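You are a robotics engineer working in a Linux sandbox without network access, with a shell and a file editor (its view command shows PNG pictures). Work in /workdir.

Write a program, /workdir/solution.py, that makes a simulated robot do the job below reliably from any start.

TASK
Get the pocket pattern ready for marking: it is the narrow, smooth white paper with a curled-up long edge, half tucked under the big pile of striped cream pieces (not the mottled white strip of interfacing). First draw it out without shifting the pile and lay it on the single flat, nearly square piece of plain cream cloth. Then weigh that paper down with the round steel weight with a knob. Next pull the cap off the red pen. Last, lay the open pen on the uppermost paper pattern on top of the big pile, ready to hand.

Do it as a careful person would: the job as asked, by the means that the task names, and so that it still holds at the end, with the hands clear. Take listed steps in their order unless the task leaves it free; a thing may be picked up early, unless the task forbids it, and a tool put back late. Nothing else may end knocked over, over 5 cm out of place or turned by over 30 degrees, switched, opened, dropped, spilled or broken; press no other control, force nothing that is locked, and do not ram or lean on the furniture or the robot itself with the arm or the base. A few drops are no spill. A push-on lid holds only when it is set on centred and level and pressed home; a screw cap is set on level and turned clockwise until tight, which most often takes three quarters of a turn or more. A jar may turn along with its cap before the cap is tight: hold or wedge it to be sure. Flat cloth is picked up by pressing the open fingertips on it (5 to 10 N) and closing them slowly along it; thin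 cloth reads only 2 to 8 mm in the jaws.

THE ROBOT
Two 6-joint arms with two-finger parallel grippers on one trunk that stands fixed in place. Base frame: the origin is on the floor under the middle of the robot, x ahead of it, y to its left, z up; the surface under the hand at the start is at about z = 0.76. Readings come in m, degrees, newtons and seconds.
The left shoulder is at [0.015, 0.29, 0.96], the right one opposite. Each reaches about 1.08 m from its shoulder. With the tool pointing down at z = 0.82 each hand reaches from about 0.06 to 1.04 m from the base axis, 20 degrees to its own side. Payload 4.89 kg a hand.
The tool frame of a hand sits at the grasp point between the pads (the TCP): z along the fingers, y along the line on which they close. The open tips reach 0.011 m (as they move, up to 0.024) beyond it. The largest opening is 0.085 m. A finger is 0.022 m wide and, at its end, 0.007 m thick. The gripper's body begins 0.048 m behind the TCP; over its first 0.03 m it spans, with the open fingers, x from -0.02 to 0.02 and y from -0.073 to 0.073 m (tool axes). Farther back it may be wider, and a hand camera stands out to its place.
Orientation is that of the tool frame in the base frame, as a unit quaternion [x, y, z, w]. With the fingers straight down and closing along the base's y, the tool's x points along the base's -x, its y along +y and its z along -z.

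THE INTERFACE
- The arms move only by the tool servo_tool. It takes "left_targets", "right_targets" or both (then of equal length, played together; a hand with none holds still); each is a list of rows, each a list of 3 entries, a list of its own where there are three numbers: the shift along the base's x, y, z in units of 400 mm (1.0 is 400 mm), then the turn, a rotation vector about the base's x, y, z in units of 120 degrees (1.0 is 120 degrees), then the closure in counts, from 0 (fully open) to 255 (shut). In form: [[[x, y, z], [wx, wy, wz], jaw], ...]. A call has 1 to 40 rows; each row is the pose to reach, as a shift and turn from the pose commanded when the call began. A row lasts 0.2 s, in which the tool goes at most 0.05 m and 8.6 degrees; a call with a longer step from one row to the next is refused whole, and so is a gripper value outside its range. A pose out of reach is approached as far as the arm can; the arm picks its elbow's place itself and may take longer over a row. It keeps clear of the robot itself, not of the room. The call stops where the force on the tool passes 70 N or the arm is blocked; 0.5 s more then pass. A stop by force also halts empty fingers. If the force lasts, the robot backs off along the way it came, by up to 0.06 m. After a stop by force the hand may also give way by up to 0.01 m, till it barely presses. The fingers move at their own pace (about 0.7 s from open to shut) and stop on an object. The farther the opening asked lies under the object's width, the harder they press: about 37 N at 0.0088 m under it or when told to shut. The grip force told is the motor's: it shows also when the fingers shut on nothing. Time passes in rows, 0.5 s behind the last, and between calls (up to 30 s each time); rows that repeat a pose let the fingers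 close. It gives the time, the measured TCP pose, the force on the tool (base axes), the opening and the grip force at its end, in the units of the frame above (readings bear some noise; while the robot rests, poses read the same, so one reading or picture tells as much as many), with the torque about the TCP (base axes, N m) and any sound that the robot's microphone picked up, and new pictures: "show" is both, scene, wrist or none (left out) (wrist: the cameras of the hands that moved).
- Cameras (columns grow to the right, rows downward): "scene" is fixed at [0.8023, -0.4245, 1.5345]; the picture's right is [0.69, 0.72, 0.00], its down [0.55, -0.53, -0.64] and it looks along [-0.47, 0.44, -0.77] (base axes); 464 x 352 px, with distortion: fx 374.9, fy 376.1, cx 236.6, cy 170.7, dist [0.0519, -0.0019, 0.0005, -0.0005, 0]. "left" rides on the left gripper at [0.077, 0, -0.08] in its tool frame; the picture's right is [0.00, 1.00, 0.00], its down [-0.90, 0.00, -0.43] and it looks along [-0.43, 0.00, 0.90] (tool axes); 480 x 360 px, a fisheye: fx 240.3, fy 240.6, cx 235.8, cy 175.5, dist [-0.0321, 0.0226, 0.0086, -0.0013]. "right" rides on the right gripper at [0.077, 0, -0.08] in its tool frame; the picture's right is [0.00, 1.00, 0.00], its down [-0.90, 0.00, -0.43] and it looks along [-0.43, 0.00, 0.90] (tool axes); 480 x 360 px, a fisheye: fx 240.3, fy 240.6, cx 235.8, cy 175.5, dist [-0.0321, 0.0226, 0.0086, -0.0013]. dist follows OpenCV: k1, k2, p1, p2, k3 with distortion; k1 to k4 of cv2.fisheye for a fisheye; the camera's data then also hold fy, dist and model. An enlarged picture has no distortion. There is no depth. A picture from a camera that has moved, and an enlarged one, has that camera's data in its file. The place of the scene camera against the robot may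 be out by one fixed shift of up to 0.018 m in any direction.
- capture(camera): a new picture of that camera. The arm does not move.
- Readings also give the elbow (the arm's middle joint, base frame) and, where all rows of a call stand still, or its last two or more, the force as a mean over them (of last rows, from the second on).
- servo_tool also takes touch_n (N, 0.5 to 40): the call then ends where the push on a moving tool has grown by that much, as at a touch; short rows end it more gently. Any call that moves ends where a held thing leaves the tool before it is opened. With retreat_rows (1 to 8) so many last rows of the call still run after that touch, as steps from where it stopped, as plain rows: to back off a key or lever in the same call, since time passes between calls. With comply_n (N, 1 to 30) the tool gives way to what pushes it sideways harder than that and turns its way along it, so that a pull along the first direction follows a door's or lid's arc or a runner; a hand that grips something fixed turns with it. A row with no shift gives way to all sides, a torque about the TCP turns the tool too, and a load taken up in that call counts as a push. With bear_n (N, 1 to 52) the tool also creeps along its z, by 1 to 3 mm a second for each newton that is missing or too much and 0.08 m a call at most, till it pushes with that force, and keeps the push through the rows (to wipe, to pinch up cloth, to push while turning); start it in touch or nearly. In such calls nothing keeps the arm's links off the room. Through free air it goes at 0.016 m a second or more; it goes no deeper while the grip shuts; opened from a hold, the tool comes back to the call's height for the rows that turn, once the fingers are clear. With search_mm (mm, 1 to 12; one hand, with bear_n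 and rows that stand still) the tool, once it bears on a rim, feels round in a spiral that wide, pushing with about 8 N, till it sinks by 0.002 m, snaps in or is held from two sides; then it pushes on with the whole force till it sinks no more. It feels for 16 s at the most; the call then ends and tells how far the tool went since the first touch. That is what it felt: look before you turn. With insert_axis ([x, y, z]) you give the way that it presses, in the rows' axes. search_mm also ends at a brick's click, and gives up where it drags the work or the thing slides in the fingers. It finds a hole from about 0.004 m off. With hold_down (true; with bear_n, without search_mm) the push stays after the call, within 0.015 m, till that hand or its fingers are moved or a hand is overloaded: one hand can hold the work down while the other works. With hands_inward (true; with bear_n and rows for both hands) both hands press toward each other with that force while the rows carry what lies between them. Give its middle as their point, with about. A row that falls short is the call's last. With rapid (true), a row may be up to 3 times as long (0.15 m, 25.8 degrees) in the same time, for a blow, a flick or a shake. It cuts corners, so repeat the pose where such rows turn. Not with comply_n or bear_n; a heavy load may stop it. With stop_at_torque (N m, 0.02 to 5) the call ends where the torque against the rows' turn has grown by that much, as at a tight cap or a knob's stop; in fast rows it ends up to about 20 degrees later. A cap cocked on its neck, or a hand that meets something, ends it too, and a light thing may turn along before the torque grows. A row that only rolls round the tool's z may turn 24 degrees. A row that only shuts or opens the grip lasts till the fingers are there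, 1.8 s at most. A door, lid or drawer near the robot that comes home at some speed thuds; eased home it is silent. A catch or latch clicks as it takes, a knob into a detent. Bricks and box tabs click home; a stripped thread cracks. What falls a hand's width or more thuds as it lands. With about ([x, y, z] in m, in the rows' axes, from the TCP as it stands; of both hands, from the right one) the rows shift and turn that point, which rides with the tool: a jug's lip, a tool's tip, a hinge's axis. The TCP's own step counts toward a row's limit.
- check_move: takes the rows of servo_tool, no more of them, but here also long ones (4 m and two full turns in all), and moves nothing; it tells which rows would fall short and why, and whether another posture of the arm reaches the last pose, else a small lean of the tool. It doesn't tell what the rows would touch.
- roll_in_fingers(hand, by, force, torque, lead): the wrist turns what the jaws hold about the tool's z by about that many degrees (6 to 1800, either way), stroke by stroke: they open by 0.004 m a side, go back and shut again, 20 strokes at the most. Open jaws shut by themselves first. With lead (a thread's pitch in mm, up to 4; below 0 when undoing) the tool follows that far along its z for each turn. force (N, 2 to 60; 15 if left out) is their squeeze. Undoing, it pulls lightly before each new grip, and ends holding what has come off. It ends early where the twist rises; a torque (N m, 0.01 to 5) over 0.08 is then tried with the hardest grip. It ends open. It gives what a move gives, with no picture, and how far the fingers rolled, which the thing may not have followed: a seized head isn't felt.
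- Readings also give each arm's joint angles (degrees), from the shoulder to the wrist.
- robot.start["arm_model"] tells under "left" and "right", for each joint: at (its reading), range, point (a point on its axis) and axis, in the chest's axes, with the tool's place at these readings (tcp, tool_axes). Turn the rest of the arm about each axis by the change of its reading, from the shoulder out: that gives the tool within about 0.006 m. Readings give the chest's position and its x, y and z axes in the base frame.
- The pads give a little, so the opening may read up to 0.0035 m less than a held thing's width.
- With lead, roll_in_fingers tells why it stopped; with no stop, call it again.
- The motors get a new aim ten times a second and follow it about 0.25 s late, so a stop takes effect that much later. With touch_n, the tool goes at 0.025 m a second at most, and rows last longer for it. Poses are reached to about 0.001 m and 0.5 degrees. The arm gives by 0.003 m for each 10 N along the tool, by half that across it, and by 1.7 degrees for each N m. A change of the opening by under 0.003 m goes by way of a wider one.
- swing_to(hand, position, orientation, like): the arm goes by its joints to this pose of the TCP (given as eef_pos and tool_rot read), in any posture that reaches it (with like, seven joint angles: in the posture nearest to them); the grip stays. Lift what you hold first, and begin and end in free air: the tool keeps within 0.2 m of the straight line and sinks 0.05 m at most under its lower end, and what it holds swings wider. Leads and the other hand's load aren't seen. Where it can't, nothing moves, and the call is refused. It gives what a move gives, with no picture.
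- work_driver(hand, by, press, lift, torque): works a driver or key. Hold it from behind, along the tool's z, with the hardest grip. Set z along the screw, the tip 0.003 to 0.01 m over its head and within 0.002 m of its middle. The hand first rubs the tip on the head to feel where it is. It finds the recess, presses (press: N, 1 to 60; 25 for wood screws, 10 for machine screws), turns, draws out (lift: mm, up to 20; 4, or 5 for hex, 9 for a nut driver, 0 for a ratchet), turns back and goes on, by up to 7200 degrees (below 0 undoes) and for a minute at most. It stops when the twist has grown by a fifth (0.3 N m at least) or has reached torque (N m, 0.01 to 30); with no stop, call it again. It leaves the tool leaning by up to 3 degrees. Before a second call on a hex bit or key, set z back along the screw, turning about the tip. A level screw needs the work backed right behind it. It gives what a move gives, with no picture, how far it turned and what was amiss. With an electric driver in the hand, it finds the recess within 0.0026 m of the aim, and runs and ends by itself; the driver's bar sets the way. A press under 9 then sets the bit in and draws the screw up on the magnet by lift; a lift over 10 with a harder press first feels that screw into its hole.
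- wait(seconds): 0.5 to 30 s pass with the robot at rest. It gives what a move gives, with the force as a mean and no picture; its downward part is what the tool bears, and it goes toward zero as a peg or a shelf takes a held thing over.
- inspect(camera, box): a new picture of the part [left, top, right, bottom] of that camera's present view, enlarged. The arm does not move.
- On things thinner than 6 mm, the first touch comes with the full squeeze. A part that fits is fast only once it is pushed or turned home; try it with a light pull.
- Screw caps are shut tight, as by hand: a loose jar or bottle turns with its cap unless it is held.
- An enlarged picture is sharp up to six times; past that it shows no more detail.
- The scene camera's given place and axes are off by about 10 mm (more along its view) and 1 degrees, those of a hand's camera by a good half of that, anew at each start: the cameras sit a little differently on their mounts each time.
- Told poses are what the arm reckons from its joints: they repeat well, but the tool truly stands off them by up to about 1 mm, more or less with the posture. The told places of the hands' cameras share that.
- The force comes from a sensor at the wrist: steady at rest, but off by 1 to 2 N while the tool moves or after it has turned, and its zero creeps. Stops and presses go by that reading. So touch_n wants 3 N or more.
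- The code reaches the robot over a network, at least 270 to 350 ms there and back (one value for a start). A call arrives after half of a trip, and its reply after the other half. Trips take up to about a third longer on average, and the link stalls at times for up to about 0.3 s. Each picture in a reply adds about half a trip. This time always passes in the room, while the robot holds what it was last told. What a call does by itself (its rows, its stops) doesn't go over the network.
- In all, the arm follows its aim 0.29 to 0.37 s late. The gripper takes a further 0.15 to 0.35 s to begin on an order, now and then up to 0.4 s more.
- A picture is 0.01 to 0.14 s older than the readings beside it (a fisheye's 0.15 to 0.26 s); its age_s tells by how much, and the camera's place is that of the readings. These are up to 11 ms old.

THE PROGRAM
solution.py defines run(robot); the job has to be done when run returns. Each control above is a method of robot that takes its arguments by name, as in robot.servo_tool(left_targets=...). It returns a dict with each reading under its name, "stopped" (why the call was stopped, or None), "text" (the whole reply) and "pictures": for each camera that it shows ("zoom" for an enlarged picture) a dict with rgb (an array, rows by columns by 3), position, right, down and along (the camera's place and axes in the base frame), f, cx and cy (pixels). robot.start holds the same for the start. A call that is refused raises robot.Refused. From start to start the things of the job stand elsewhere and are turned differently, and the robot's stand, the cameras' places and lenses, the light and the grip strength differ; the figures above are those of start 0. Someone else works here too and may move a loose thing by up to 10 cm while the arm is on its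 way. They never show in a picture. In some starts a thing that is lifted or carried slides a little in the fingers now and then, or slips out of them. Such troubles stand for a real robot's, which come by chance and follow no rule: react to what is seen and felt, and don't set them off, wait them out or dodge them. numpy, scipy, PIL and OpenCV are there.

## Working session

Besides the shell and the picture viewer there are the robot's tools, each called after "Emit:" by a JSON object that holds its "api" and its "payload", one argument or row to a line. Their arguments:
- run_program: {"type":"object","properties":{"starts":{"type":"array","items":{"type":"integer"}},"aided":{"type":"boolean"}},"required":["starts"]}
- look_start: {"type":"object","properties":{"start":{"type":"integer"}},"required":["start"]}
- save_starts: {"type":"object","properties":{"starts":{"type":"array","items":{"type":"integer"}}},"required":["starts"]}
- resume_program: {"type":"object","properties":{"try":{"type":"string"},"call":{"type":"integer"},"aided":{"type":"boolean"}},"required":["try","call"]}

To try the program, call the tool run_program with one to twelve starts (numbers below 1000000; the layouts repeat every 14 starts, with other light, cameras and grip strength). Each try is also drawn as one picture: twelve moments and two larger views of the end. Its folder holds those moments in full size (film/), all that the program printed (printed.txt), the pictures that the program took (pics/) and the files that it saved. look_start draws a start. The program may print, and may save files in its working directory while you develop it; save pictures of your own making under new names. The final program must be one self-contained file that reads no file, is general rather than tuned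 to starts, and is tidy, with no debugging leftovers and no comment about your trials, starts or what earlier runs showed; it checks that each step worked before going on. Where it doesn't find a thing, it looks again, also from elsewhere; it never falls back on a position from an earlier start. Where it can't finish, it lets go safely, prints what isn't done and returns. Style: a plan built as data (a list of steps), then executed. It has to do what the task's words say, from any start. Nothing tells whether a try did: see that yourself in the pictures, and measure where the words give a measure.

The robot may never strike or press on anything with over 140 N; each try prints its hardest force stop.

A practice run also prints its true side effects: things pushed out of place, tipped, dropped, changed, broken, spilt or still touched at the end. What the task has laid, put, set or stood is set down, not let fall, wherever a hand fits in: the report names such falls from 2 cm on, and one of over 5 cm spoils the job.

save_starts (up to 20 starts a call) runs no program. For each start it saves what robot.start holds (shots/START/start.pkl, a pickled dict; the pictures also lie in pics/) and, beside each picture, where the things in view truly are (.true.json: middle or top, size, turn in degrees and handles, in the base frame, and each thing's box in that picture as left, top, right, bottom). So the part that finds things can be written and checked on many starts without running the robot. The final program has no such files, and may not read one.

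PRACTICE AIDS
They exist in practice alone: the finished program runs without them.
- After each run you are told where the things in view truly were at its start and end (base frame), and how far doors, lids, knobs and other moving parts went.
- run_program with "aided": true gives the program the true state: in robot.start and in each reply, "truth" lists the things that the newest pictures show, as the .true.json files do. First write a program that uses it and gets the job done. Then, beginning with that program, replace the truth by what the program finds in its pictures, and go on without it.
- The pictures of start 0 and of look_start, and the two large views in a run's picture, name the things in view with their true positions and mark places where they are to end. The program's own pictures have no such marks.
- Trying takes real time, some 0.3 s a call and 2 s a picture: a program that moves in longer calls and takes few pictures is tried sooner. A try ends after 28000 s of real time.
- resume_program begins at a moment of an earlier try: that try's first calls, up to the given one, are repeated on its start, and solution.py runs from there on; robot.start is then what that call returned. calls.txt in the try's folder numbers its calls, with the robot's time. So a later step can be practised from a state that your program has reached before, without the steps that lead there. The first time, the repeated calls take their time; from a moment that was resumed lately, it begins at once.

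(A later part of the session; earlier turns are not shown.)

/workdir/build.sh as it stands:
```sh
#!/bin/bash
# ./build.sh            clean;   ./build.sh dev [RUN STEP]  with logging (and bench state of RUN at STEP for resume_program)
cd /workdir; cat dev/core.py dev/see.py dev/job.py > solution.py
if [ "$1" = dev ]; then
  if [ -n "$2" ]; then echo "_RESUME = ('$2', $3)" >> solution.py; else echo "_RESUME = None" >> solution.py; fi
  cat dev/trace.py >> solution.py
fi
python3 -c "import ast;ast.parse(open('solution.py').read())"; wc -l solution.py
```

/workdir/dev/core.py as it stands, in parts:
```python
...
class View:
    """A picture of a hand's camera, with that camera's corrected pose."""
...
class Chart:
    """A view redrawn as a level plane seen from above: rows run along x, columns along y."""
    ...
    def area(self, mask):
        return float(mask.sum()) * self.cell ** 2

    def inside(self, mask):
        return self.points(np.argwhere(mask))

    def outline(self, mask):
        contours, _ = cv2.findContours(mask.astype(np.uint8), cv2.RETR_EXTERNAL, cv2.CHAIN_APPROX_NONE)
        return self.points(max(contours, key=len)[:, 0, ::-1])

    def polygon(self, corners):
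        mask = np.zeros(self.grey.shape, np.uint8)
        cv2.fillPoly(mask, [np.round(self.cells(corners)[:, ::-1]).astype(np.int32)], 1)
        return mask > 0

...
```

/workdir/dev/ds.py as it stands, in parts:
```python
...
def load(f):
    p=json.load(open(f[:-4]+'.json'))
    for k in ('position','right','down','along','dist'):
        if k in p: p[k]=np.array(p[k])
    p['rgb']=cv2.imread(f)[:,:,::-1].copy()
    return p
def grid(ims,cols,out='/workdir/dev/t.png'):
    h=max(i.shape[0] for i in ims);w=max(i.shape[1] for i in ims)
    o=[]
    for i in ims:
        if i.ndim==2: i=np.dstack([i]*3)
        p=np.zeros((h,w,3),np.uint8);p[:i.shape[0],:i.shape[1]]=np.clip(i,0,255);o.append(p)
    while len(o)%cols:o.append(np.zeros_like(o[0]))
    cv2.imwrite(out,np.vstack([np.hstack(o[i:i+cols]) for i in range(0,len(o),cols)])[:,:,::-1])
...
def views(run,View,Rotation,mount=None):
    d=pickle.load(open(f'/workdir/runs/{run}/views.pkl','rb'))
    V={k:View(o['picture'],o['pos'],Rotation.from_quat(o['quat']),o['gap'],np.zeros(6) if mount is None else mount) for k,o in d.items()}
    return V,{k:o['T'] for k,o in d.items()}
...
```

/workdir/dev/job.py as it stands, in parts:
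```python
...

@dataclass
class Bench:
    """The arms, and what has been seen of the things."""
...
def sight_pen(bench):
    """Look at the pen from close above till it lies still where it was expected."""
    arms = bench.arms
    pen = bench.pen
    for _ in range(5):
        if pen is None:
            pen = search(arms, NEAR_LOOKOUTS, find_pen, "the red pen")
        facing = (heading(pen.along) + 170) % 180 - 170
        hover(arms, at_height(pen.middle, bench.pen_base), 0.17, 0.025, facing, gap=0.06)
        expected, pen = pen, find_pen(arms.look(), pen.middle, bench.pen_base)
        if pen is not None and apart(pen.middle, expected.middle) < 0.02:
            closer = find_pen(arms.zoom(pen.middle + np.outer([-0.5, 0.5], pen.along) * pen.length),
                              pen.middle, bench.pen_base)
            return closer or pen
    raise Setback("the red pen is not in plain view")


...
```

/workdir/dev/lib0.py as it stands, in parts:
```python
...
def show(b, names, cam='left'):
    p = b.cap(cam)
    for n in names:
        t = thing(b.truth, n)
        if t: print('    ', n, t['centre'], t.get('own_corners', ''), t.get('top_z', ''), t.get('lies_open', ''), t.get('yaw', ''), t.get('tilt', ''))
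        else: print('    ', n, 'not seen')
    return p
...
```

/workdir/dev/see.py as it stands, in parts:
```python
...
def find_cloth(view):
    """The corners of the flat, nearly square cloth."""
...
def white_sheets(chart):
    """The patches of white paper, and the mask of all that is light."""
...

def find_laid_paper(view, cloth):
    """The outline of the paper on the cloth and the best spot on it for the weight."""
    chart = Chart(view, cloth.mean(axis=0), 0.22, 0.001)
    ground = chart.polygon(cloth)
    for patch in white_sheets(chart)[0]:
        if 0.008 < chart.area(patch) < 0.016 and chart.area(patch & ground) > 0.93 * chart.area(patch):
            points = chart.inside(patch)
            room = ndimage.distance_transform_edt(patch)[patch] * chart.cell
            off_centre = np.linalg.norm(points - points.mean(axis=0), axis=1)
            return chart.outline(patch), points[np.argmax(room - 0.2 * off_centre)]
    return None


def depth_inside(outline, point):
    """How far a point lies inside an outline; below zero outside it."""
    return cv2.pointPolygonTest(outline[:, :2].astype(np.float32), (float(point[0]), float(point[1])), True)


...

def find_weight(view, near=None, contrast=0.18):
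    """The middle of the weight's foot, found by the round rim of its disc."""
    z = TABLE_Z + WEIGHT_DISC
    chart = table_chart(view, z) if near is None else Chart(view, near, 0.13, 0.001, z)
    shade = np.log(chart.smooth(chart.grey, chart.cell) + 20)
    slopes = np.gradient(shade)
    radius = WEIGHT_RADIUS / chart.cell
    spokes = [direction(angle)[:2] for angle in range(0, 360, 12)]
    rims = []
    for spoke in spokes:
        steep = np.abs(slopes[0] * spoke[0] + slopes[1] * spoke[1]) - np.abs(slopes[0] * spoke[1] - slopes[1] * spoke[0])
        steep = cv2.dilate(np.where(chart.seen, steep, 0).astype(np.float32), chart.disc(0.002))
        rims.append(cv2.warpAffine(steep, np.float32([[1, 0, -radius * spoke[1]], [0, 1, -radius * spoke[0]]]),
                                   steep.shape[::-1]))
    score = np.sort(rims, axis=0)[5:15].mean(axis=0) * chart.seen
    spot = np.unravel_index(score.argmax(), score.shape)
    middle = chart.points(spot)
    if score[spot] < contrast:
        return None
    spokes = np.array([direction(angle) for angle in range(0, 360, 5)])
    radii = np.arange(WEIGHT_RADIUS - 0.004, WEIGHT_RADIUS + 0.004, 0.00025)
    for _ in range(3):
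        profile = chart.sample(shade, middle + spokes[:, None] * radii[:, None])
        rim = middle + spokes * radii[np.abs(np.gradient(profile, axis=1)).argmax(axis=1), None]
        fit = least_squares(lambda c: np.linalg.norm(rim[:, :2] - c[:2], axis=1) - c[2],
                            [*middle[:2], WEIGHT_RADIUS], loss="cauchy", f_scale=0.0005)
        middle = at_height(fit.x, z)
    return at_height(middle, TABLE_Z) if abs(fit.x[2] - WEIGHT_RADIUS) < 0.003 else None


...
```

```bash
cd /workdir && sed -n '/#### step 2/,$p' runs/012_start7/log.txt | cut -c1-230 | head -90
```

```text
#### step 2 draw out the pocket pattern and lay it on the cloth after call 12
[22.2] travel<hover<measure_paper<lay_paper<attempt<attempt left p=[0.5933, -0.1231, 0.8802] F=[0.0, -0.2, 0.7] gap=0.0604 gf=0.1  
[22.2] view 07_zoom-measure_paper-lay_paper-attempt-attempt
[25.0] travel<hover<measure_paper<lay_paper<attempt<attempt left p=[0.5944, 0.0071, 0.86] F=[-0.3, -0.8, -0.9] gap=0.0604 gf=0.0  
[25.0] view 08_zoom-measure_paper-lay_paper-attempt-attempt
    find_paper -> {'outline': '<569>', 'start': [0.6487, -0.1237, 0.764], 'end': [0.4863, -0.1205, 0.764]}
    find_paper -> {'outline': '<595>', 'start': [0.6493, -0.123, 0.764], 'end': [0.4855, -0.1269, 0.764]}
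    edge_in_space -> {'outline': '<569>', 'start': [0.4873, -0.1202, 0.7693], 'end': [0.6491, -0.1233, 0.7634]}
[27.6] travel<lay_paper<attempt<attempt left p=[0.5048, -0.0996, 0.8275] F=[0.6, -0.4, -0.8] gap=0.0163 gf=0.1  
[29.3] reach<lay_paper<attempt<attempt left p=[0.5063, -0.0985, 0.7929] F=[0.6, -0.2, 0.4] gap=0.0163 gf=0.1  
[31.7] feel_down<lay_paper<attempt<attempt left p=[0.5065, -0.0987, 0.7871] F=[-0.4, -0.3, 0.5] gap=0.0163 gf=0.0 stopped in row 8 (left hand): the force on the tool changed by as much as was asked; the commanded pose now li 
[34.1] lay_paper<attempt<attempt left p=[0.5057, -0.1129, 0.787] F=[-0.4, 0.0, -1.7] gap=0.0163 gf=0.0  
[36.0] lay_paper<attempt<attempt left p=[0.5052, -0.1195, 0.7881] F=[-0.1, 0.6, -0.5] gap=0.0163 gf=0.2  
[37.5] grip<lay_paper<attempt<attempt left p=[0.5052, -0.1195, 0.7881] F=[-0.5, 0.3, -1.1] gap=0.0015 gf=26.8  
[40.3] carry<lay_paper<attempt<attempt left p=[0.5067, -0.0755, 0.7924] F=[-0.8, -0.9, -0.7] gap=0.0015 gf=26.8  
[42.2] carry<lay_paper<attempt<attempt left p=[0.5067, -0.0652, 0.839] F=[0.4, 0.4, -2.0] gap=0.0015 gf=26.7  
    can_reach left [[0.368, 0.265, 0.839], [0.388, 0.266, 0.789], [0.423, 0.266, 0.789], [0.423, 0.266, 0.86]] True
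[46.7] carry<lay_paper<attempt<attempt left p=[0.3676, 0.2657, 0.839] F=[-0.8, 0.6, -1.2] gap=0.0015 gf=26.8  
[49.0] carry<lay_paper<attempt<attempt left p=[0.3881, 0.2651, 0.7892] F=[-1.1, 1.0, -1.0] gap=0.0015 gf=27.1  
[51.2] grip<release_paper<lay_paper<attempt<attempt left p=[0.3883, 0.2654, 0.7883] F=[-1.1, 1.0, -0.8] gap=0.0124 gf=0.0  
[53.5] release_paper<lay_paper<attempt<attempt left p=[0.4147, 0.2664, 0.7883] F=[-1.5, 1.6, -1.6] gap=0.0124 gf=0.0  
== lay_paper -> True
[55.5] rise<travel<hover<view_cloth<paper_is_laid<attempt left p=[0.4147, 0.2664, 0.8608] F=[-0.8, 1.2, -2.7] gap=0.0124 gf=0.1  
[59.2] travel<hover<view_cloth<paper_is_laid<attempt<attempt left p=[0.3854, 0.2079, 0.9593] F=[-1.1, 0.1, -0.9] gap=0.0852 gf=0.0  
[59.2] view 09_zoom-view_cloth-paper_is_laid-attempt-attempt
    find_cloth -> [[0.226, 0.3461, 0.76], [0.2313, 0.066, 0.76], [0.4714, 0.0705, 0.76], [0.4661, 0.3506, 0.76]]
    find_laid_paper -> ['<444>', [0.3507, 0.2243, 0.76]]
== paper_is_laid -> True
#### step 3 weigh the paper down after call 32
    can_reach left [[0.213, 0.021, 0.86], [0.213, 0.021, 0.79], [0.351, 0.224, 0.79]] True
[62.6] travel<sight_weight<weigh_down<attempt<attempt left p=[0.213, 0.0218, 0.8324] F=[-1.0, 0.8, -0.1] gap=0.0444 gf=0.0  
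[62.6] view 10_look-sight_weight-weigh_down-attempt-attempt
    find_weight -> [0.2133, 0.0224, 0.76]
[64.3] reach<weigh_down<attempt<attempt left p=[0.2132, 0.0225, 0.8169] F=[-0.8, 0.8, -0.1] gap=0.0444 gf=0.1  
[66.0] ease_onto<weigh_down<attempt<attempt left p=[0.2131, 0.0225, 0.7977] F=[-0.2, -0.1, -0.1] gap=0.0444 gf=0.1  
[68.4] grip<weigh_down<attempt<attempt left p=[0.2131, 0.0225, 0.7976] F=[-0.3, -1.3, -0.2] gap=0.016 gf=26.5  
[70.1] carry<weigh_down<attempt<attempt left p=[0.2136, 0.022, 0.8164] F=[0.4, -0.6, -3.9] gap=0.016 gf=26.5  
[73.7] carry<weigh_down<attempt<attempt left p=[0.3507, 0.2246, 0.8161] F=[-1.1, 0.0, -2.6] gap=0.016 gf=27.3  
[76.2] feel_down<weigh_down<attempt<attempt left p=[0.3514, 0.2245, 0.7983] F=[1.1, -0.4, -2.5] gap=0.016 gf=26.7 stopped in row 8 (left hand): the force on the tool changed by as much as was asked; the commanded pose now li 
[77.7] grip<weigh_down<attempt<attempt left p=[0.3514, 0.2245, 0.7984] F=[1.0, 0.1, 0.2] gap=0.0444 gf=0.1  
== weigh_down -> True
[79.7] rise<travel<hover<view_cloth<paper_is_weighted<attempt left p=[0.3506, 0.2242, 0.8599] F=[1.2, 0.0, -0.3] gap=0.0444 gf=0.2  
[81.6] travel<hover<view_cloth<paper_is_weighted<attempt<attempt left p=[0.3861, 0.2085, 0.9597] F=[0.8, 0.1, -0.3] gap=0.0852 gf=0.1  
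[81.6] view 11_zoom-view_cloth-paper_is_weighted-attempt-attempt
    find_cloth -> [[0.226, 0.3461, 0.76], [0.2311, 0.0661, 0.76], [0.4712, 0.0704, 0.76], [0.4661, 0.3505, 0.76]]
    find_laid_paper -> ['<505>', [0.3446, 0.2603, 0.76]]
    find_weight -> None
    find_weight -> [0.3516, 0.225, 0.76]
== paper_is_weighted -> False
    can_reach left [[0.352, 0.225, 0.86], [0.352, 0.225, 0.79], [0.345, 0.26, 0.79]] True
[84.5] travel<sight_weight<weigh_down<attempt<attempt left p=[0.3514, 0.2249, 0.8322] F=[1.2, -0.2, 0.3] gap=0.044 gf=0.0  
[84.5] view 12_look-sight_weight-weigh_down-attempt-attempt
    find_weight -> None
    find_weight -> [0.3516, 0.2234, 0.76]
[86.2] reach<weigh_down<attempt<attempt left p=[0.3518, 0.2235, 0.8174] F=[0.5, -0.3, 0.2] gap=0.044 gf=0.1  
[88.1] ease_onto<weigh_down<attempt<attempt left p=[0.3518, 0.2234, 0.7972] F=[0.7, 0.2, -0.2] gap=0.044 gf=0.0  
[89.9] grip<weigh_down<attempt<attempt left p=[0.3518, 0.2234, 0.7974] F=[1.1, 0.4, 0.1] gap=0.016 gf=26.9  
[91.6] carry<weigh_down<attempt<attempt left p=[0.3514, 0.2234, 0.8156] F=[0.0, -0.2, -2.9] gap=0.016 gf=26.9  
[93.3] carry<weigh_down<attempt<attempt left p=[0.3446, 0.2601, 0.8165] F=[0.3, 0.2, -3.2] gap=0.016 gf=27.0  
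[95.9] feel_down<weigh_down<attempt<attempt left p=[0.3446, 0.2602, 0.7974] F=[-0.4, 0.7, -1.3] gap=0.016 gf=26.8 stopped in row 8 (left hand): the force on the tool changed by as much as was asked; the commanded pose now li 
[97.4] grip<weigh_down<attempt<attempt left p=[0.3446, 0.2601, 0.7974] F=[0.0, 0.6, 1.1] gap=0.0444 gf=0.1  
== weigh_down -> True
[99.4] rise<travel<hover<view_cloth<paper_is_weighted<attempt left p=[0.3439, 0.2602, 0.8601] F=[-0.1, 0.4, -0.4] gap=0.0444 gf=0.1  
[101.3] travel<hover<view_cloth<paper_is_weighted<attempt<attempt left p=[0.3857, 0.208, 0.9598] F=[0.4, -0.1, 0.8] gap=0.0852 gf=0.1  
[101.3] view 13_zoom-view_cloth-paper_is_weighted-attempt-attempt
    find_cloth -> [[0.2258, 0.3456, 0.76], [0.2313, 0.066, 0.76], [0.4709, 0.0707, 0.76], [0.4654, 0.3503, 0.76]]
    find_laid_paper -> ['<439>', [0.3504, 0.2261, 0.76]]
    find_weight -> None
    find_weight -> [0.3449, 0.2608, 0.76]
== paper_is_weighted -> True
#### step 4 pull the cap off the pen after call 58
[105.9] travel<hover<sight_pen<uncap<attempt<attempt left p=[0.3558, -0.175, 0.85] F=[-1.5, 1.5, -0.8] gap=0.0604 gf=0.1  
[105.9] view 14_look-sight_pen-uncap-attempt-attempt
    red_sticks -> []
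[107.7] rise<travel<search<sight_pen<uncap<attempt left p=[0.3558, -0.1748, 0.8601] F=[-1.1, 1.0, -1.8] gap=0.0604 gf=0.1  
[111.4] travel<search<sight_pen<uncap<attempt<attempt left p=[0.3804, 0.1, 1.0794] F=[0.1, -0.5, 0.6] gap=0.0852 gf=0.1  
[111.4] view 15_look-search-sight_pen-uncap-attempt-attempt
    red_sticks -> [{'middle': [0.3577, -0.123, 0.7655], 'along': [-0.0398, -0.9992, -0.0], 'length': 0.1474}]
[115.9] travel<hover<sight_pen<uncap<attempt<attempt left p=[0.3559, -0.1748, 0.8501] F=[-1.3, 1.6, -1.1] gap=0.0604 gf=0.0  
[115.9] view 16_look-sight_pen-uncap-attempt-attempt
    red_sticks -> []
[117.7] rise<travel<search<sight_pen<uncap<attempt left p=[0.3557, -0.1747, 0.8599] F=[-1.4, 1.3, -2.5] gap=0.0604 gf=0.0  
[121.5] travel<search<sight_pen<uncap<attempt<attempt left p=[0.3798, 0.0996, 1.0803] F=[0.1, -0.9, 0.3] gap=0.0852 gf=0.2  
[121.5] view 17_look-search-sight_pen-uncap-attempt-attempt
    red_sticks -> [{'middle': [0.3577, -0.123, 0.7655], 'along': [-0.0407, -0.9992, 0.0], 'length': 0.1501}]
[126.0] travel<hover<sight_pen<uncap<attempt<attempt left p=[0.3556, -0.1752, 0.8495] F=[-0.4, 1.4, -0.6] gap=0.0604 gf=0.1  
[126.0] view 18_look-sight_pen-uncap-attempt-attempt
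    red_sticks -> []
[127.8] rise<travel<search<sight_pen<uncap<attempt left p=[0.3556, -0.1749, 0.8604] F=[-1.7, 1.5, -1.7] gap=0.0604 gf=0.1  
[131.5] travel<search<sight_pen<uncap<attempt<attempt left p=[0.3803, 0.0999, 1.0804] F=[-0.4, 0.2, 1.1] gap=0.0852 gf=0.0  
```

```bash
cd /workdir && cat > dev/show.py <<'EOF'
# python3 dev/show.py RUN COLS n1 n2 ... -> dev/t.png of the views with these numbers
import sys,pickle,numpy as np,cv2
sys.path.insert(0,'/workdir/dev')
from ds import grid
d=pickle.load(open(f'/workdir/runs/{sys.argv[1]}/views.pkl','rb'))
ims=[]
for n in sys.argv[3:]:
    k=[k for k in d if int(k.split('_')[0])==int(n)][0]
    im=d[k]['picture']['rgb']; sc=min(480/im.shape[1],400/im.shape[0])
    im=cv2.resize(im,None,fx=sc,fy=sc,interpolation=cv2.INTER_AREA).copy()
    cv2.putText(im,k[:28],(4,14),0,0.45,(0,255,0),1); ims.append(im)
grid(ims,int(sys.argv[2]))
EOF
python3 dev/show.py 012_start7 3 9 10 11 12 13 14
```

```text
(no output)
```

View /workdir/dev/t.png

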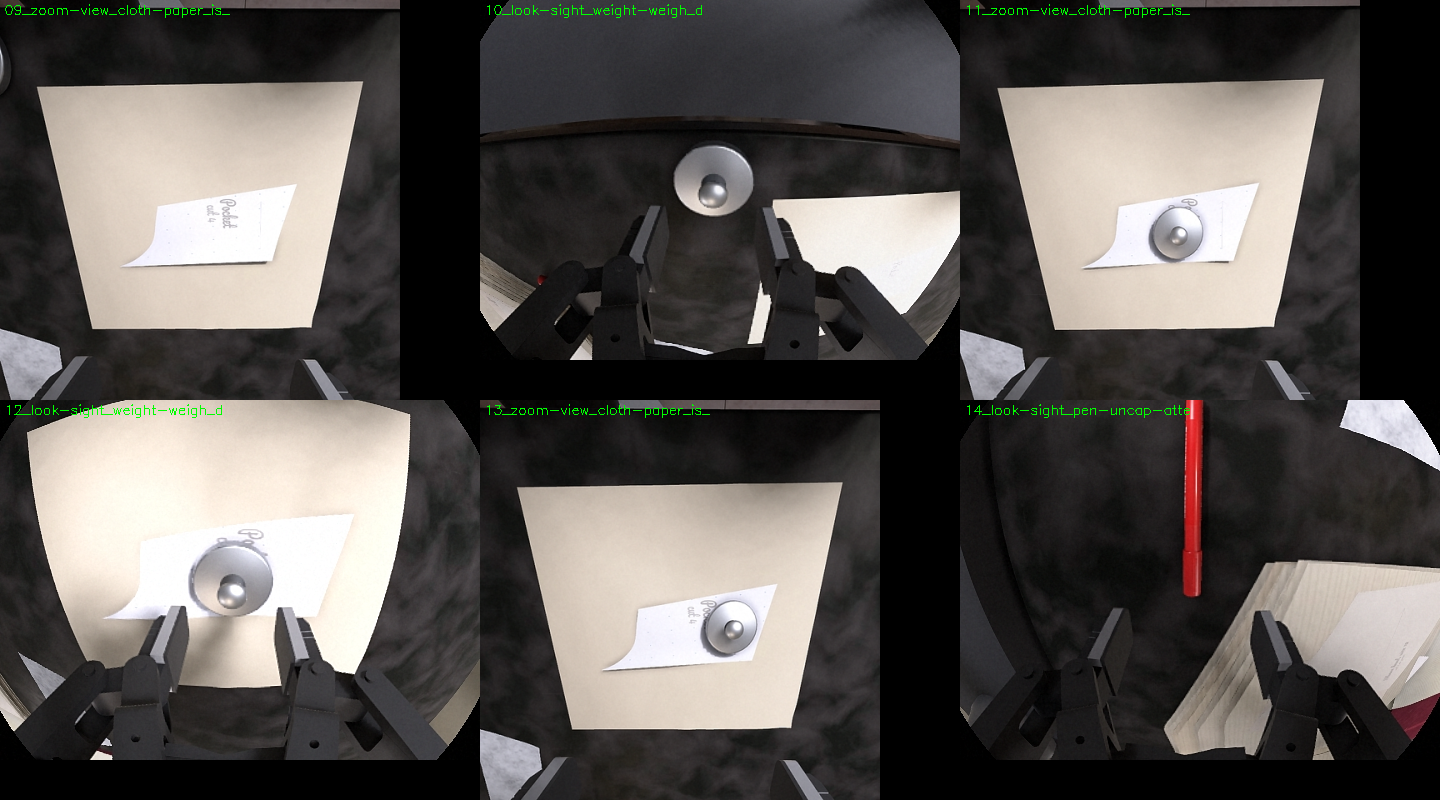

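```bash
cd /workdir && python3 - <<'EOF'
p='dev/see.py'; s=open(p).read()
old=s[s.index('def find_laid_paper(view, cloth):'):s.index('def depth_inside(')]
new='''def find_laid_paper(view, cloth):
    """The outline of the paper on the cloth, weighted or not, and the best spot on it for the weight."""
    chart = Chart(view, cloth.mean(axis=0), 0.22, 0.001)
    ground = chart.polygon(cloth)
    parts = [patch for patch in white_sheets(chart)[0] if chart.area(patch & ground) > 0.5 * chart.area(patch)]
    if not parts:
        return None
    sheet = chart.polygon(cv2.convexHull(chart.inside(np.any(parts, axis=0))[:, :2].astype(np.float32))[:, 0])
    if not 0.008 < chart.area(sheet) < 0.017 or chart.area(sheet & ground) < 0.95 * chart.area(sheet):
        return None
    points = chart.inside(sheet)
    room = ndimage.distance_transform_edt(sheet)[sheet] * chart.cell
    off_centre = np.linalg.norm(points - points.mean(axis=0), axis=1)
    return chart.outline(sheet), points[np.argmax(room - 0.2 * off_centre)]


'''
s=s.replace(old,new); open(p,'w').write(s)
p='dev/job.py'; s=open(p).read()
s=s.replace("0.17, 0.025, facing, gap=0.06)","0.17, 0.055, facing, gap=0.06)"); open(p,'w').write(s)
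EOF
cat > dev/L.py <<'EOF'
# offline access: from L import *  -> all program names, rv(run) = views by number
import sys,pickle,numpy as np
sys.path.insert(0,'/workdir/dev')
exec(open('/workdir/dev/core.py').read()+open('/workdir/dev/see.py').read()+open('/workdir/dev/job.py').read())
from ds import grid
def rv(run):
    d=pickle.load(open(f'/workdir/runs/{run}/views.pkl','rb')); m=np.load(f'/workdir/runs/{run}/mount.npy')
    V={}
    for k,o in d.items():
        v=View(o['picture'],o['pos'],Rotation.from_quat(o['quat']),o['gap'],np.zeros(6) if 'cap_is' in k else m); v.name=k; V[int(k.split('_')[0])]=v
    return V
def wscore(view,near):
    lo,hi=0.0,1.0
    import re
    src=open('/workdir/dev/see.py').read(); src=src[src.index('def find_weight('):src.index('@dataclass\nclass Stick')]
    src=src.replace('    if score[spot] < contrast:','    print("   score",round(float(score[spot]),3),np.round(middle,3),end=" ")\n    if score[spot] < contrast:')
    g=dict(globals()); exec(src,g); r=g['find_weight'](view,near,0.0); print(r if r is None else np.round(r,4))
EOF
cd dev && python3 - <<'EOF'
from L import *
V=rv('012_start7'); c=find_cloth(V[9])
for n in (9,11,12,13):
    r=find_laid_paper(V[n],c); print(n, r and (np.round(r[1],4), cv2.contourArea(r[0][:,:2].astype('f'))))
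    wscore(V[n],np.array([.35,.225,.76]))
EOF
cd /workdir; ./build.sh dev 012_start7 4
```

```text
9 (array([0.3507, 0.2213, 0.76  ]), 0.010220000090748305)
   score 0.005 [0.246 0.322 0.769] [0.2448 0.3182 0.76  ]
11 (array([0.3507, 0.2203, 0.76  ]), 0.01008250004380884)
   score 0.109 [0.353 0.224 0.769] [0.3516 0.2251 0.76  ]
12 (array([0.3507, 0.2193, 0.76  ]), 0.01054250054851158)
   score 0.09 [0.351 0.222 0.769] [0.3511 0.2237 0.76  ]
13 (array([0.3507, 0.2253, 0.76  ]), 0.010010500422537705)
   score 0.106 [0.346 0.259 0.769] [0.3449 0.2608 0.76  ]
1271 solution.py
```

Emit:
{"api": "resume_program", "payload": {
  "try": "012_start7",
  "call": 58
}}

```text
start 7: the program ran to its end; ended at 157 s after 30 calls; force stops 0; side effects: none; picture: runs/013_start7/film.png
truly, at the start (base frame, m): pocket pattern middle [0.549, -0.153, 0.761], its own corners [[0.603, -0.184, 0.76], [0.656, -0.125, 0.762], [0.486, -0.121, 0.768], [0.463, -0.194, 0.76]], 100% lying open; pressing cloth middle [0.347, 0.207, 0.76], its own corners [[0.47, 0.07, 0.76], [0.464, 0.349, 0.76], [0.225, 0.345, 0.761], [0.23, 0.065, 0.761]], 100% lying open; pattern weight middle [0.212, 0.022, 0.775], turned -162.0 degrees; red fabric pen middle [0.357, -0.117, 0.766], turned -180.0 degrees; sleeve head pattern middle [0.545, -0.266, 0.783], its own corners [[0.614, -0.345, 0.783], [0.651, -0.182, 0.783], [0.488, -0.189, 0.783], [0.424, -0.348, 0.783]], 100% lying open; sleeve vent pattern middle [0.521, -0.318, 0.783], its own corners [[0.614, -0.376, 0.783], [0.623, -0.254, 0.783], [0.439, -0.258, 0.783], [0.414, -0.386, 0.783]], 100% lying open; folded top sleeve middle [0.522, -0.331, 0.782], its own corners [[0.651, -0.173, 0.777], [0.662, -0.178,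 0.78], [0.435, -0.163, 0.781], [0.429, -0.163, 0.778]], 54% lying open; folded side panel middle [0.513, -0.349, 0.777], its own corners [[0.661, -0.179, 0.772], [0.671, -0.184, 0.775], [0.427, -0.169, 0.775], [0.421, -0.169, 0.773]], 54% lying open; collar pattern middle [0.616, -0.323, 0.777], its own corners [[0.662, -0.356, 0.777], [0.685, -0.308, 0.777], [0.565, -0.275, 0.777], [0.552, -0.352, 0.777]], 100% lying open; folded front panel middle [0.5, -0.364, 0.772], its own corners [[0.674, -0.179, 0.767], [0.684, -0.184, 0.769], [0.422, -0.169, 0.77], [0.416, -0.168, 0.767]], 53% lying open; pin box lid middle [0.683, 0.074, 0.79], turned to -0.0 degrees (shut 0.0, open 175.0); folded back panel middle [0.498, -0.361, 0.763], its own corners [[0.686, -0.182, 0.761], [0.696, -0.186, 0.764], [0.416, -0.172, 0.764], [0.41, -0.171, 0.761]], 55% lying open; pin box middle [0.683, 0.074, 0.773], turned -173.0 degrees; cuff pattern middle [0.607, -0.435, 0.76], its own corners [[0.689, -0.483, 0.76], [0.67, -0.388, 0.76], [0.532, -0.389, 0.76], [0.538, -0.478, 0.76]], 100% lying open; interfacing strip middle [0.593, -0.03, 0.761], its own corners [[0.709, -0.081, 0.764], [0.69, 0.008, 0.76], [0.498, 0.022, 0.762], [0.466, -0.063, 0.761]], 100% lying open; pen cap middle [0.355, -0.175, 0.766], turned 180.0 degrees
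truly, at the end (base frame, m): pocket pattern middle [0.352, 0.221, 0.762], its own corners [[0.327, 0.165, 0.764], [0.391, 0.118, 0.765], [0.378, 0.288, 0.761], [0.302, 0.303, 0.761]], 100% lying open; pressing cloth middle [0.347, 0.207, 0.76], its own corners [[0.47, 0.07, 0.76], [0.464, 0.349, 0.76], [0.225, 0.345, 0.761], [0.23, 0.065, 0.761]], 100% lying open; pattern weight middle [0.343, 0.26, 0.776], turned -160.0 degrees; red fabric pen middle [0.544, -0.271, 0.788], turned 174.0 degrees; sleeve head pattern middle [0.545, -0.265, 0.783], its own corners [[0.614, -0.344, 0.784], [0.652, -0.181, 0.783], [0.488, -0.188, 0.783], [0.424, -0.347, 0.783]], 100% lying open; folded pocket bag middle [0.58, -0.617, 0.803], its own corners [[0.48, -0.689, 0.798], [0.482, -0.678, 0.8], [0.684, -0.676, 0.81], [0.683, -0.687, 0.808]], 54% lying open; folded suiting middle [0.585, -0.618, 0.789], its own corners [[0.396, -0.524, 0.776], [0.392, -0.527, 0.786], [0.415, -0.721, 0.791], [0.425, -0.72, 0.783]], 52% lying open; folded lining middle [0.583, -0.642, 0.77], its own corners [[0.387, -0.541, 0.765], [0.397, -0.544, 0.773], [0.393, -0.741, 0.774], [0.383, -0.741, 0.765]], 54% lying open; cuff pattern middle [0.607, -0.435, 0.76], its own corners [[0.689, -0.483, 0.76], [0.67, -0.388, 0.76], [0.532, -0.389, 0.76], [0.538, -0.478, 0.76]], 100% lying open; folded front panel middle [0.5, -0.364, 0.772], its own corners [[0.674, -0.179, 0.767], [0.684, -0.184, 0.769], [0.422, -0.169, 0.77], [0.416, -0.168, 0.767]], 53% lying open; folded back panel middle [0.498, -0.361, 0.763], its own corners [[0.686, -0.181, 0.761], [0.696, -0.186, 0.764], [0.416, -0.172, 0.764], [0.41, -0.171, 0.761]], 55% lying open; folded side panel middle [0.513, -0.349, 0.777], its own corners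 [[0.661, -0.179, 0.772], [0.671, -0.184, 0.775], [0.427, -0.17, 0.775], [0.421, -0.169, 0.773]], 54% lying open; sleeve vent pattern middle [0.521, -0.318, 0.783], its own corners [[0.614, -0.376, 0.783], [0.622, -0.254, 0.783], [0.439, -0.258, 0.783], [0.414, -0.386, 0.783]], 100% lying open; folded top sleeve middle [0.522, -0.331, 0.782], its own corners [[0.651, -0.173, 0.777], [0.661, -0.178, 0.78], [0.435, -0.163, 0.781], [0.429, -0.163, 0.778]], 54% lying open; pin box lid middle [0.683, 0.074, 0.79], turned to -0.0 degrees (shut 0.0, open 175.0); pin box middle [0.683, 0.074, 0.773], turned -173.0 degrees
truly, parts that move: pin box lid turns from 0 (shut) to 175 (open) degrees: -0 at the start, -0 to -0 on the way, -0 at the end
All steps are done.
```

```bash
cd /workdir && cut -c1-250 runs/013_start7/log.txt; N=$(grep -c ' view ' runs/013_start7/log.txt); python3 dev/show.py 013_start7 3 $(seq 0 $((N-1)))
```

```text
#### step 4 pull the cap off the pen after call 0
[106.0] travel<hover<sight_pen<uncap<attempt<attempt left p=[0.3572, -0.1454, 0.8496] F=[-1.9, 1.3, -0.7] gap=0.0604 gf=0.0  
[106.0] view 00_look-sight_pen-uncap-attempt-attempt
    red_sticks -> [{'middle': [0.3576, -0.1228, 0.7655], 'along': [-0.0423, -0.9991, -0.0], 'length': 0.1478}]
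[106.0] view 01_zoom-sight_pen-uncap-attempt-attempt
    red_sticks -> [{'middle': [0.3582, -0.1233, 0.7655], 'along': [-0.0416, -0.9991, -0.0], 'length': 0.1482}]
[108.3] rise<travel<take_pen<uncap<attempt<attempt left p=[0.3573, -0.1447, 0.8603] F=[-1.7, 0.9, -1.6] gap=0.0604 gf=0.0  
[110.0] travel<take_pen<uncap<attempt<attempt left p=[0.3591, -0.0903, 0.8278] F=[-1.5, 0.1, -1.4] gap=0.0343 gf=0.0  
[111.8] reach<take_pen<uncap<attempt<attempt left p=[0.3599, -0.0901, 0.805] F=[-1.4, 0.8, -1.2] gap=0.0343 gf=0.1  
[111.8] view 02_look-take_pen-uncap-attempt-attempt
    pen_overhang -> 0.0495
[114.0] ease_onto<take_pen<uncap<attempt<attempt left p=[0.3598, -0.0897, 0.7883] F=[0.2, 0.8, -0.5] gap=0.0343 gf=0.1  
[115.8] grip<take_pen<uncap<attempt<attempt left p=[0.3598, -0.0897, 0.7884] F=[0.2, 0.5, -0.4] gap=0.01 gf=26.6  
[115.8] view 03_look-held_overhang-uncap-attempt-attempt
    pen_overhang -> 0.0495
[119.8] reach<uncap<attempt<attempt right p=[0.3533, -0.224, 0.8776] F=[-2.9, -1.5, 0.3] gap=0.0343 gf=0.1  
[122.0] reach<uncap<attempt<attempt right p=[0.3549, -0.1834, 0.8061] F=[-3.5, -1.9, 0.5] gap=0.0343 gf=0.0  
[123.7] ease_onto<uncap<attempt<attempt right p=[0.3551, -0.1841, 0.7872] F=[0.3, 0.4, -0.3] gap=0.0343 gf=0.0  
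[125.2] grip<uncap<attempt<attempt right p=[0.3551, -0.1842, 0.7873] F=[0.0, 0.2, 0.0] gap=0.0128 gf=26.5  
[129.0] carry<uncap<attempt<attempt left p=[0.3624, -0.035, 0.7915] F=[1.1, 0.4, -0.4] gap=0.01 gf=27.7  ['heard: pop']
[130.9] grip<uncap<attempt<attempt right p=[0.3551, -0.1841, 0.7872] F=[0.5, 0.2, -0.1] gap=0.034 gf=0.1  
== uncap -> True
[132.8] rise<cap_is_off<attempt<attempt right p=[0.3547, -0.1839, 0.87] F=[0.2, 0.4, -0.3] gap=0.034 gf=0.1  
[132.8] view 04_look-cap_is_off-attempt-attempt
    red_sticks -> [{'middle': [0.3628, -0.0803, 0.7655], 'along': [0.0564, 0.9984, 0.0], 'length': 0.0877}, {'middle': [0.3566, -0.1683, 0.7655], 'along': [-0.0491, -0.9988, 0.0], 'length': 0.0397}]
[137.1] rest_right<cap_is_off<attempt<attempt right p=[0.4507, -0.5803, 1.0302] F=[3.2, 2.3, 0.2] gap=0.034 gf=0.0  
== cap_is_off -> True
#### step 5 lay the open pen on the uppermost pattern after call 19
[139.1] carry<lay_pen<attempt<attempt left p=[0.3621, -0.0348, 0.8243] F=[-0.2, 0.5, -1.2] gap=0.01 gf=26.6  
[139.1] view 05_look-held_overhang-lay_pen-attempt-attempt
    pen_overhang -> 0.05
[143.4] carry<lay_pen<attempt<attempt left p=[0.545, -0.2428, 0.8248] F=[-0.6, 0.9, -0.9] gap=0.01 gf=26.6  
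[146.0] feel_down<set_pen_down<lay_pen<attempt<attempt left p=[0.5451, -0.2428, 0.8095] F=[1.8, -0.1, 1.2] gap=0.01 gf=26.5 stopped in row 9 (left hand): the force on the tool changed by as much as was asked; the commanded pose now li 
[147.2] set_pen_down<lay_pen<attempt<attempt left p=[0.5449, -0.2425, 0.8103] F=[1.9, -1.0, 0.3] gap=0.01 gf=27.1  
[148.7] grip<set_pen_down<lay_pen<attempt<attempt left p=[0.5449, -0.2426, 0.8104] F=[1.3, -1.2, 0.6] gap=0.0219 gf=0.1  
[150.4] rise<set_pen_down<lay_pen<attempt<attempt left p=[0.5444, -0.2426, 0.8602] F=[0.4, -0.6, 0.1] gap=0.0219 gf=0.0  
== lay_pen -> True
[152.2] travel<hover<pen_is_laid<attempt<attempt left p=[0.5411, -0.3035, 0.9027] F=[0.5, 0.2, 0.4] gap=0.06 gf=0.1  
[152.2] view 06_look-pen_is_laid-attempt-attempt
    red_sticks -> [{'middle': [0.545, -0.2682, 0.7885], 'along': [0.0436, 0.999, 0.0], 'length': 0.1327}]
== pen_is_laid -> True
#### step 6 take the hands clear after call 28
[156.5] travel<withdraw<attempt<attempt left p=[0.4498, 0.2498, 1.0298] F=[2.5, -1.6, 2.4] gap=0.06 gf=0.0  
== withdraw -> True
```

View /workdir/dev/t.png

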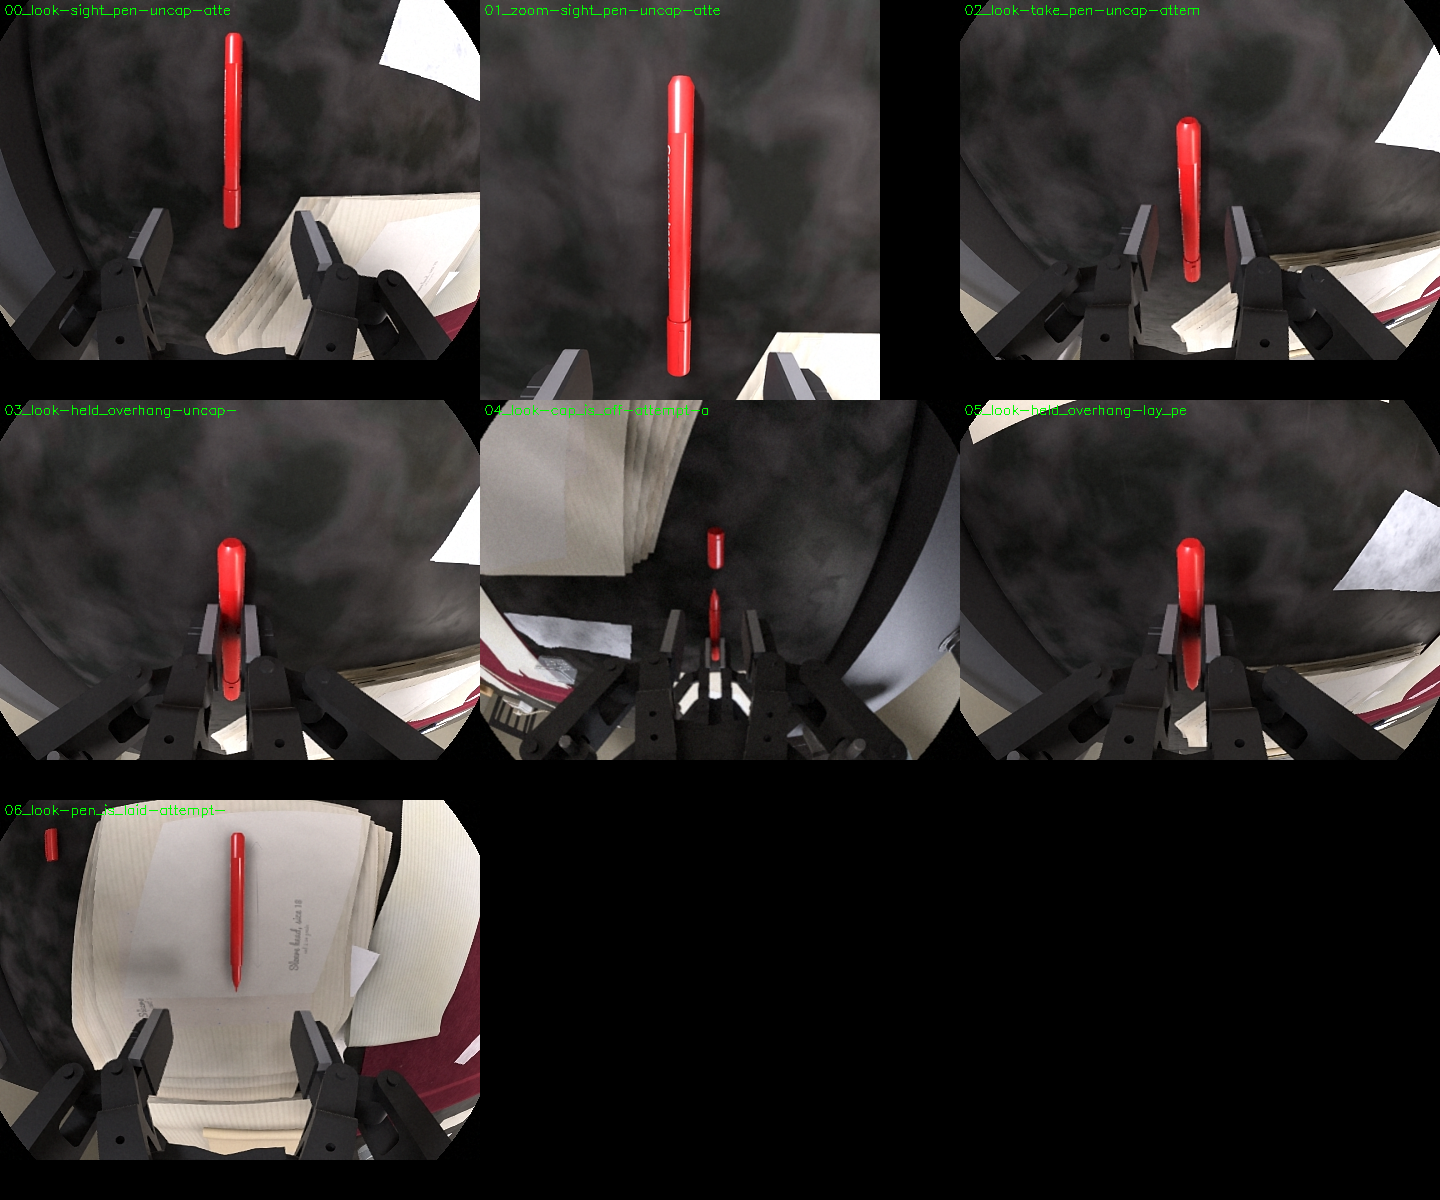

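```bash
cd /workdir
./build.sh dev
```

```text
1271 solution.py
```

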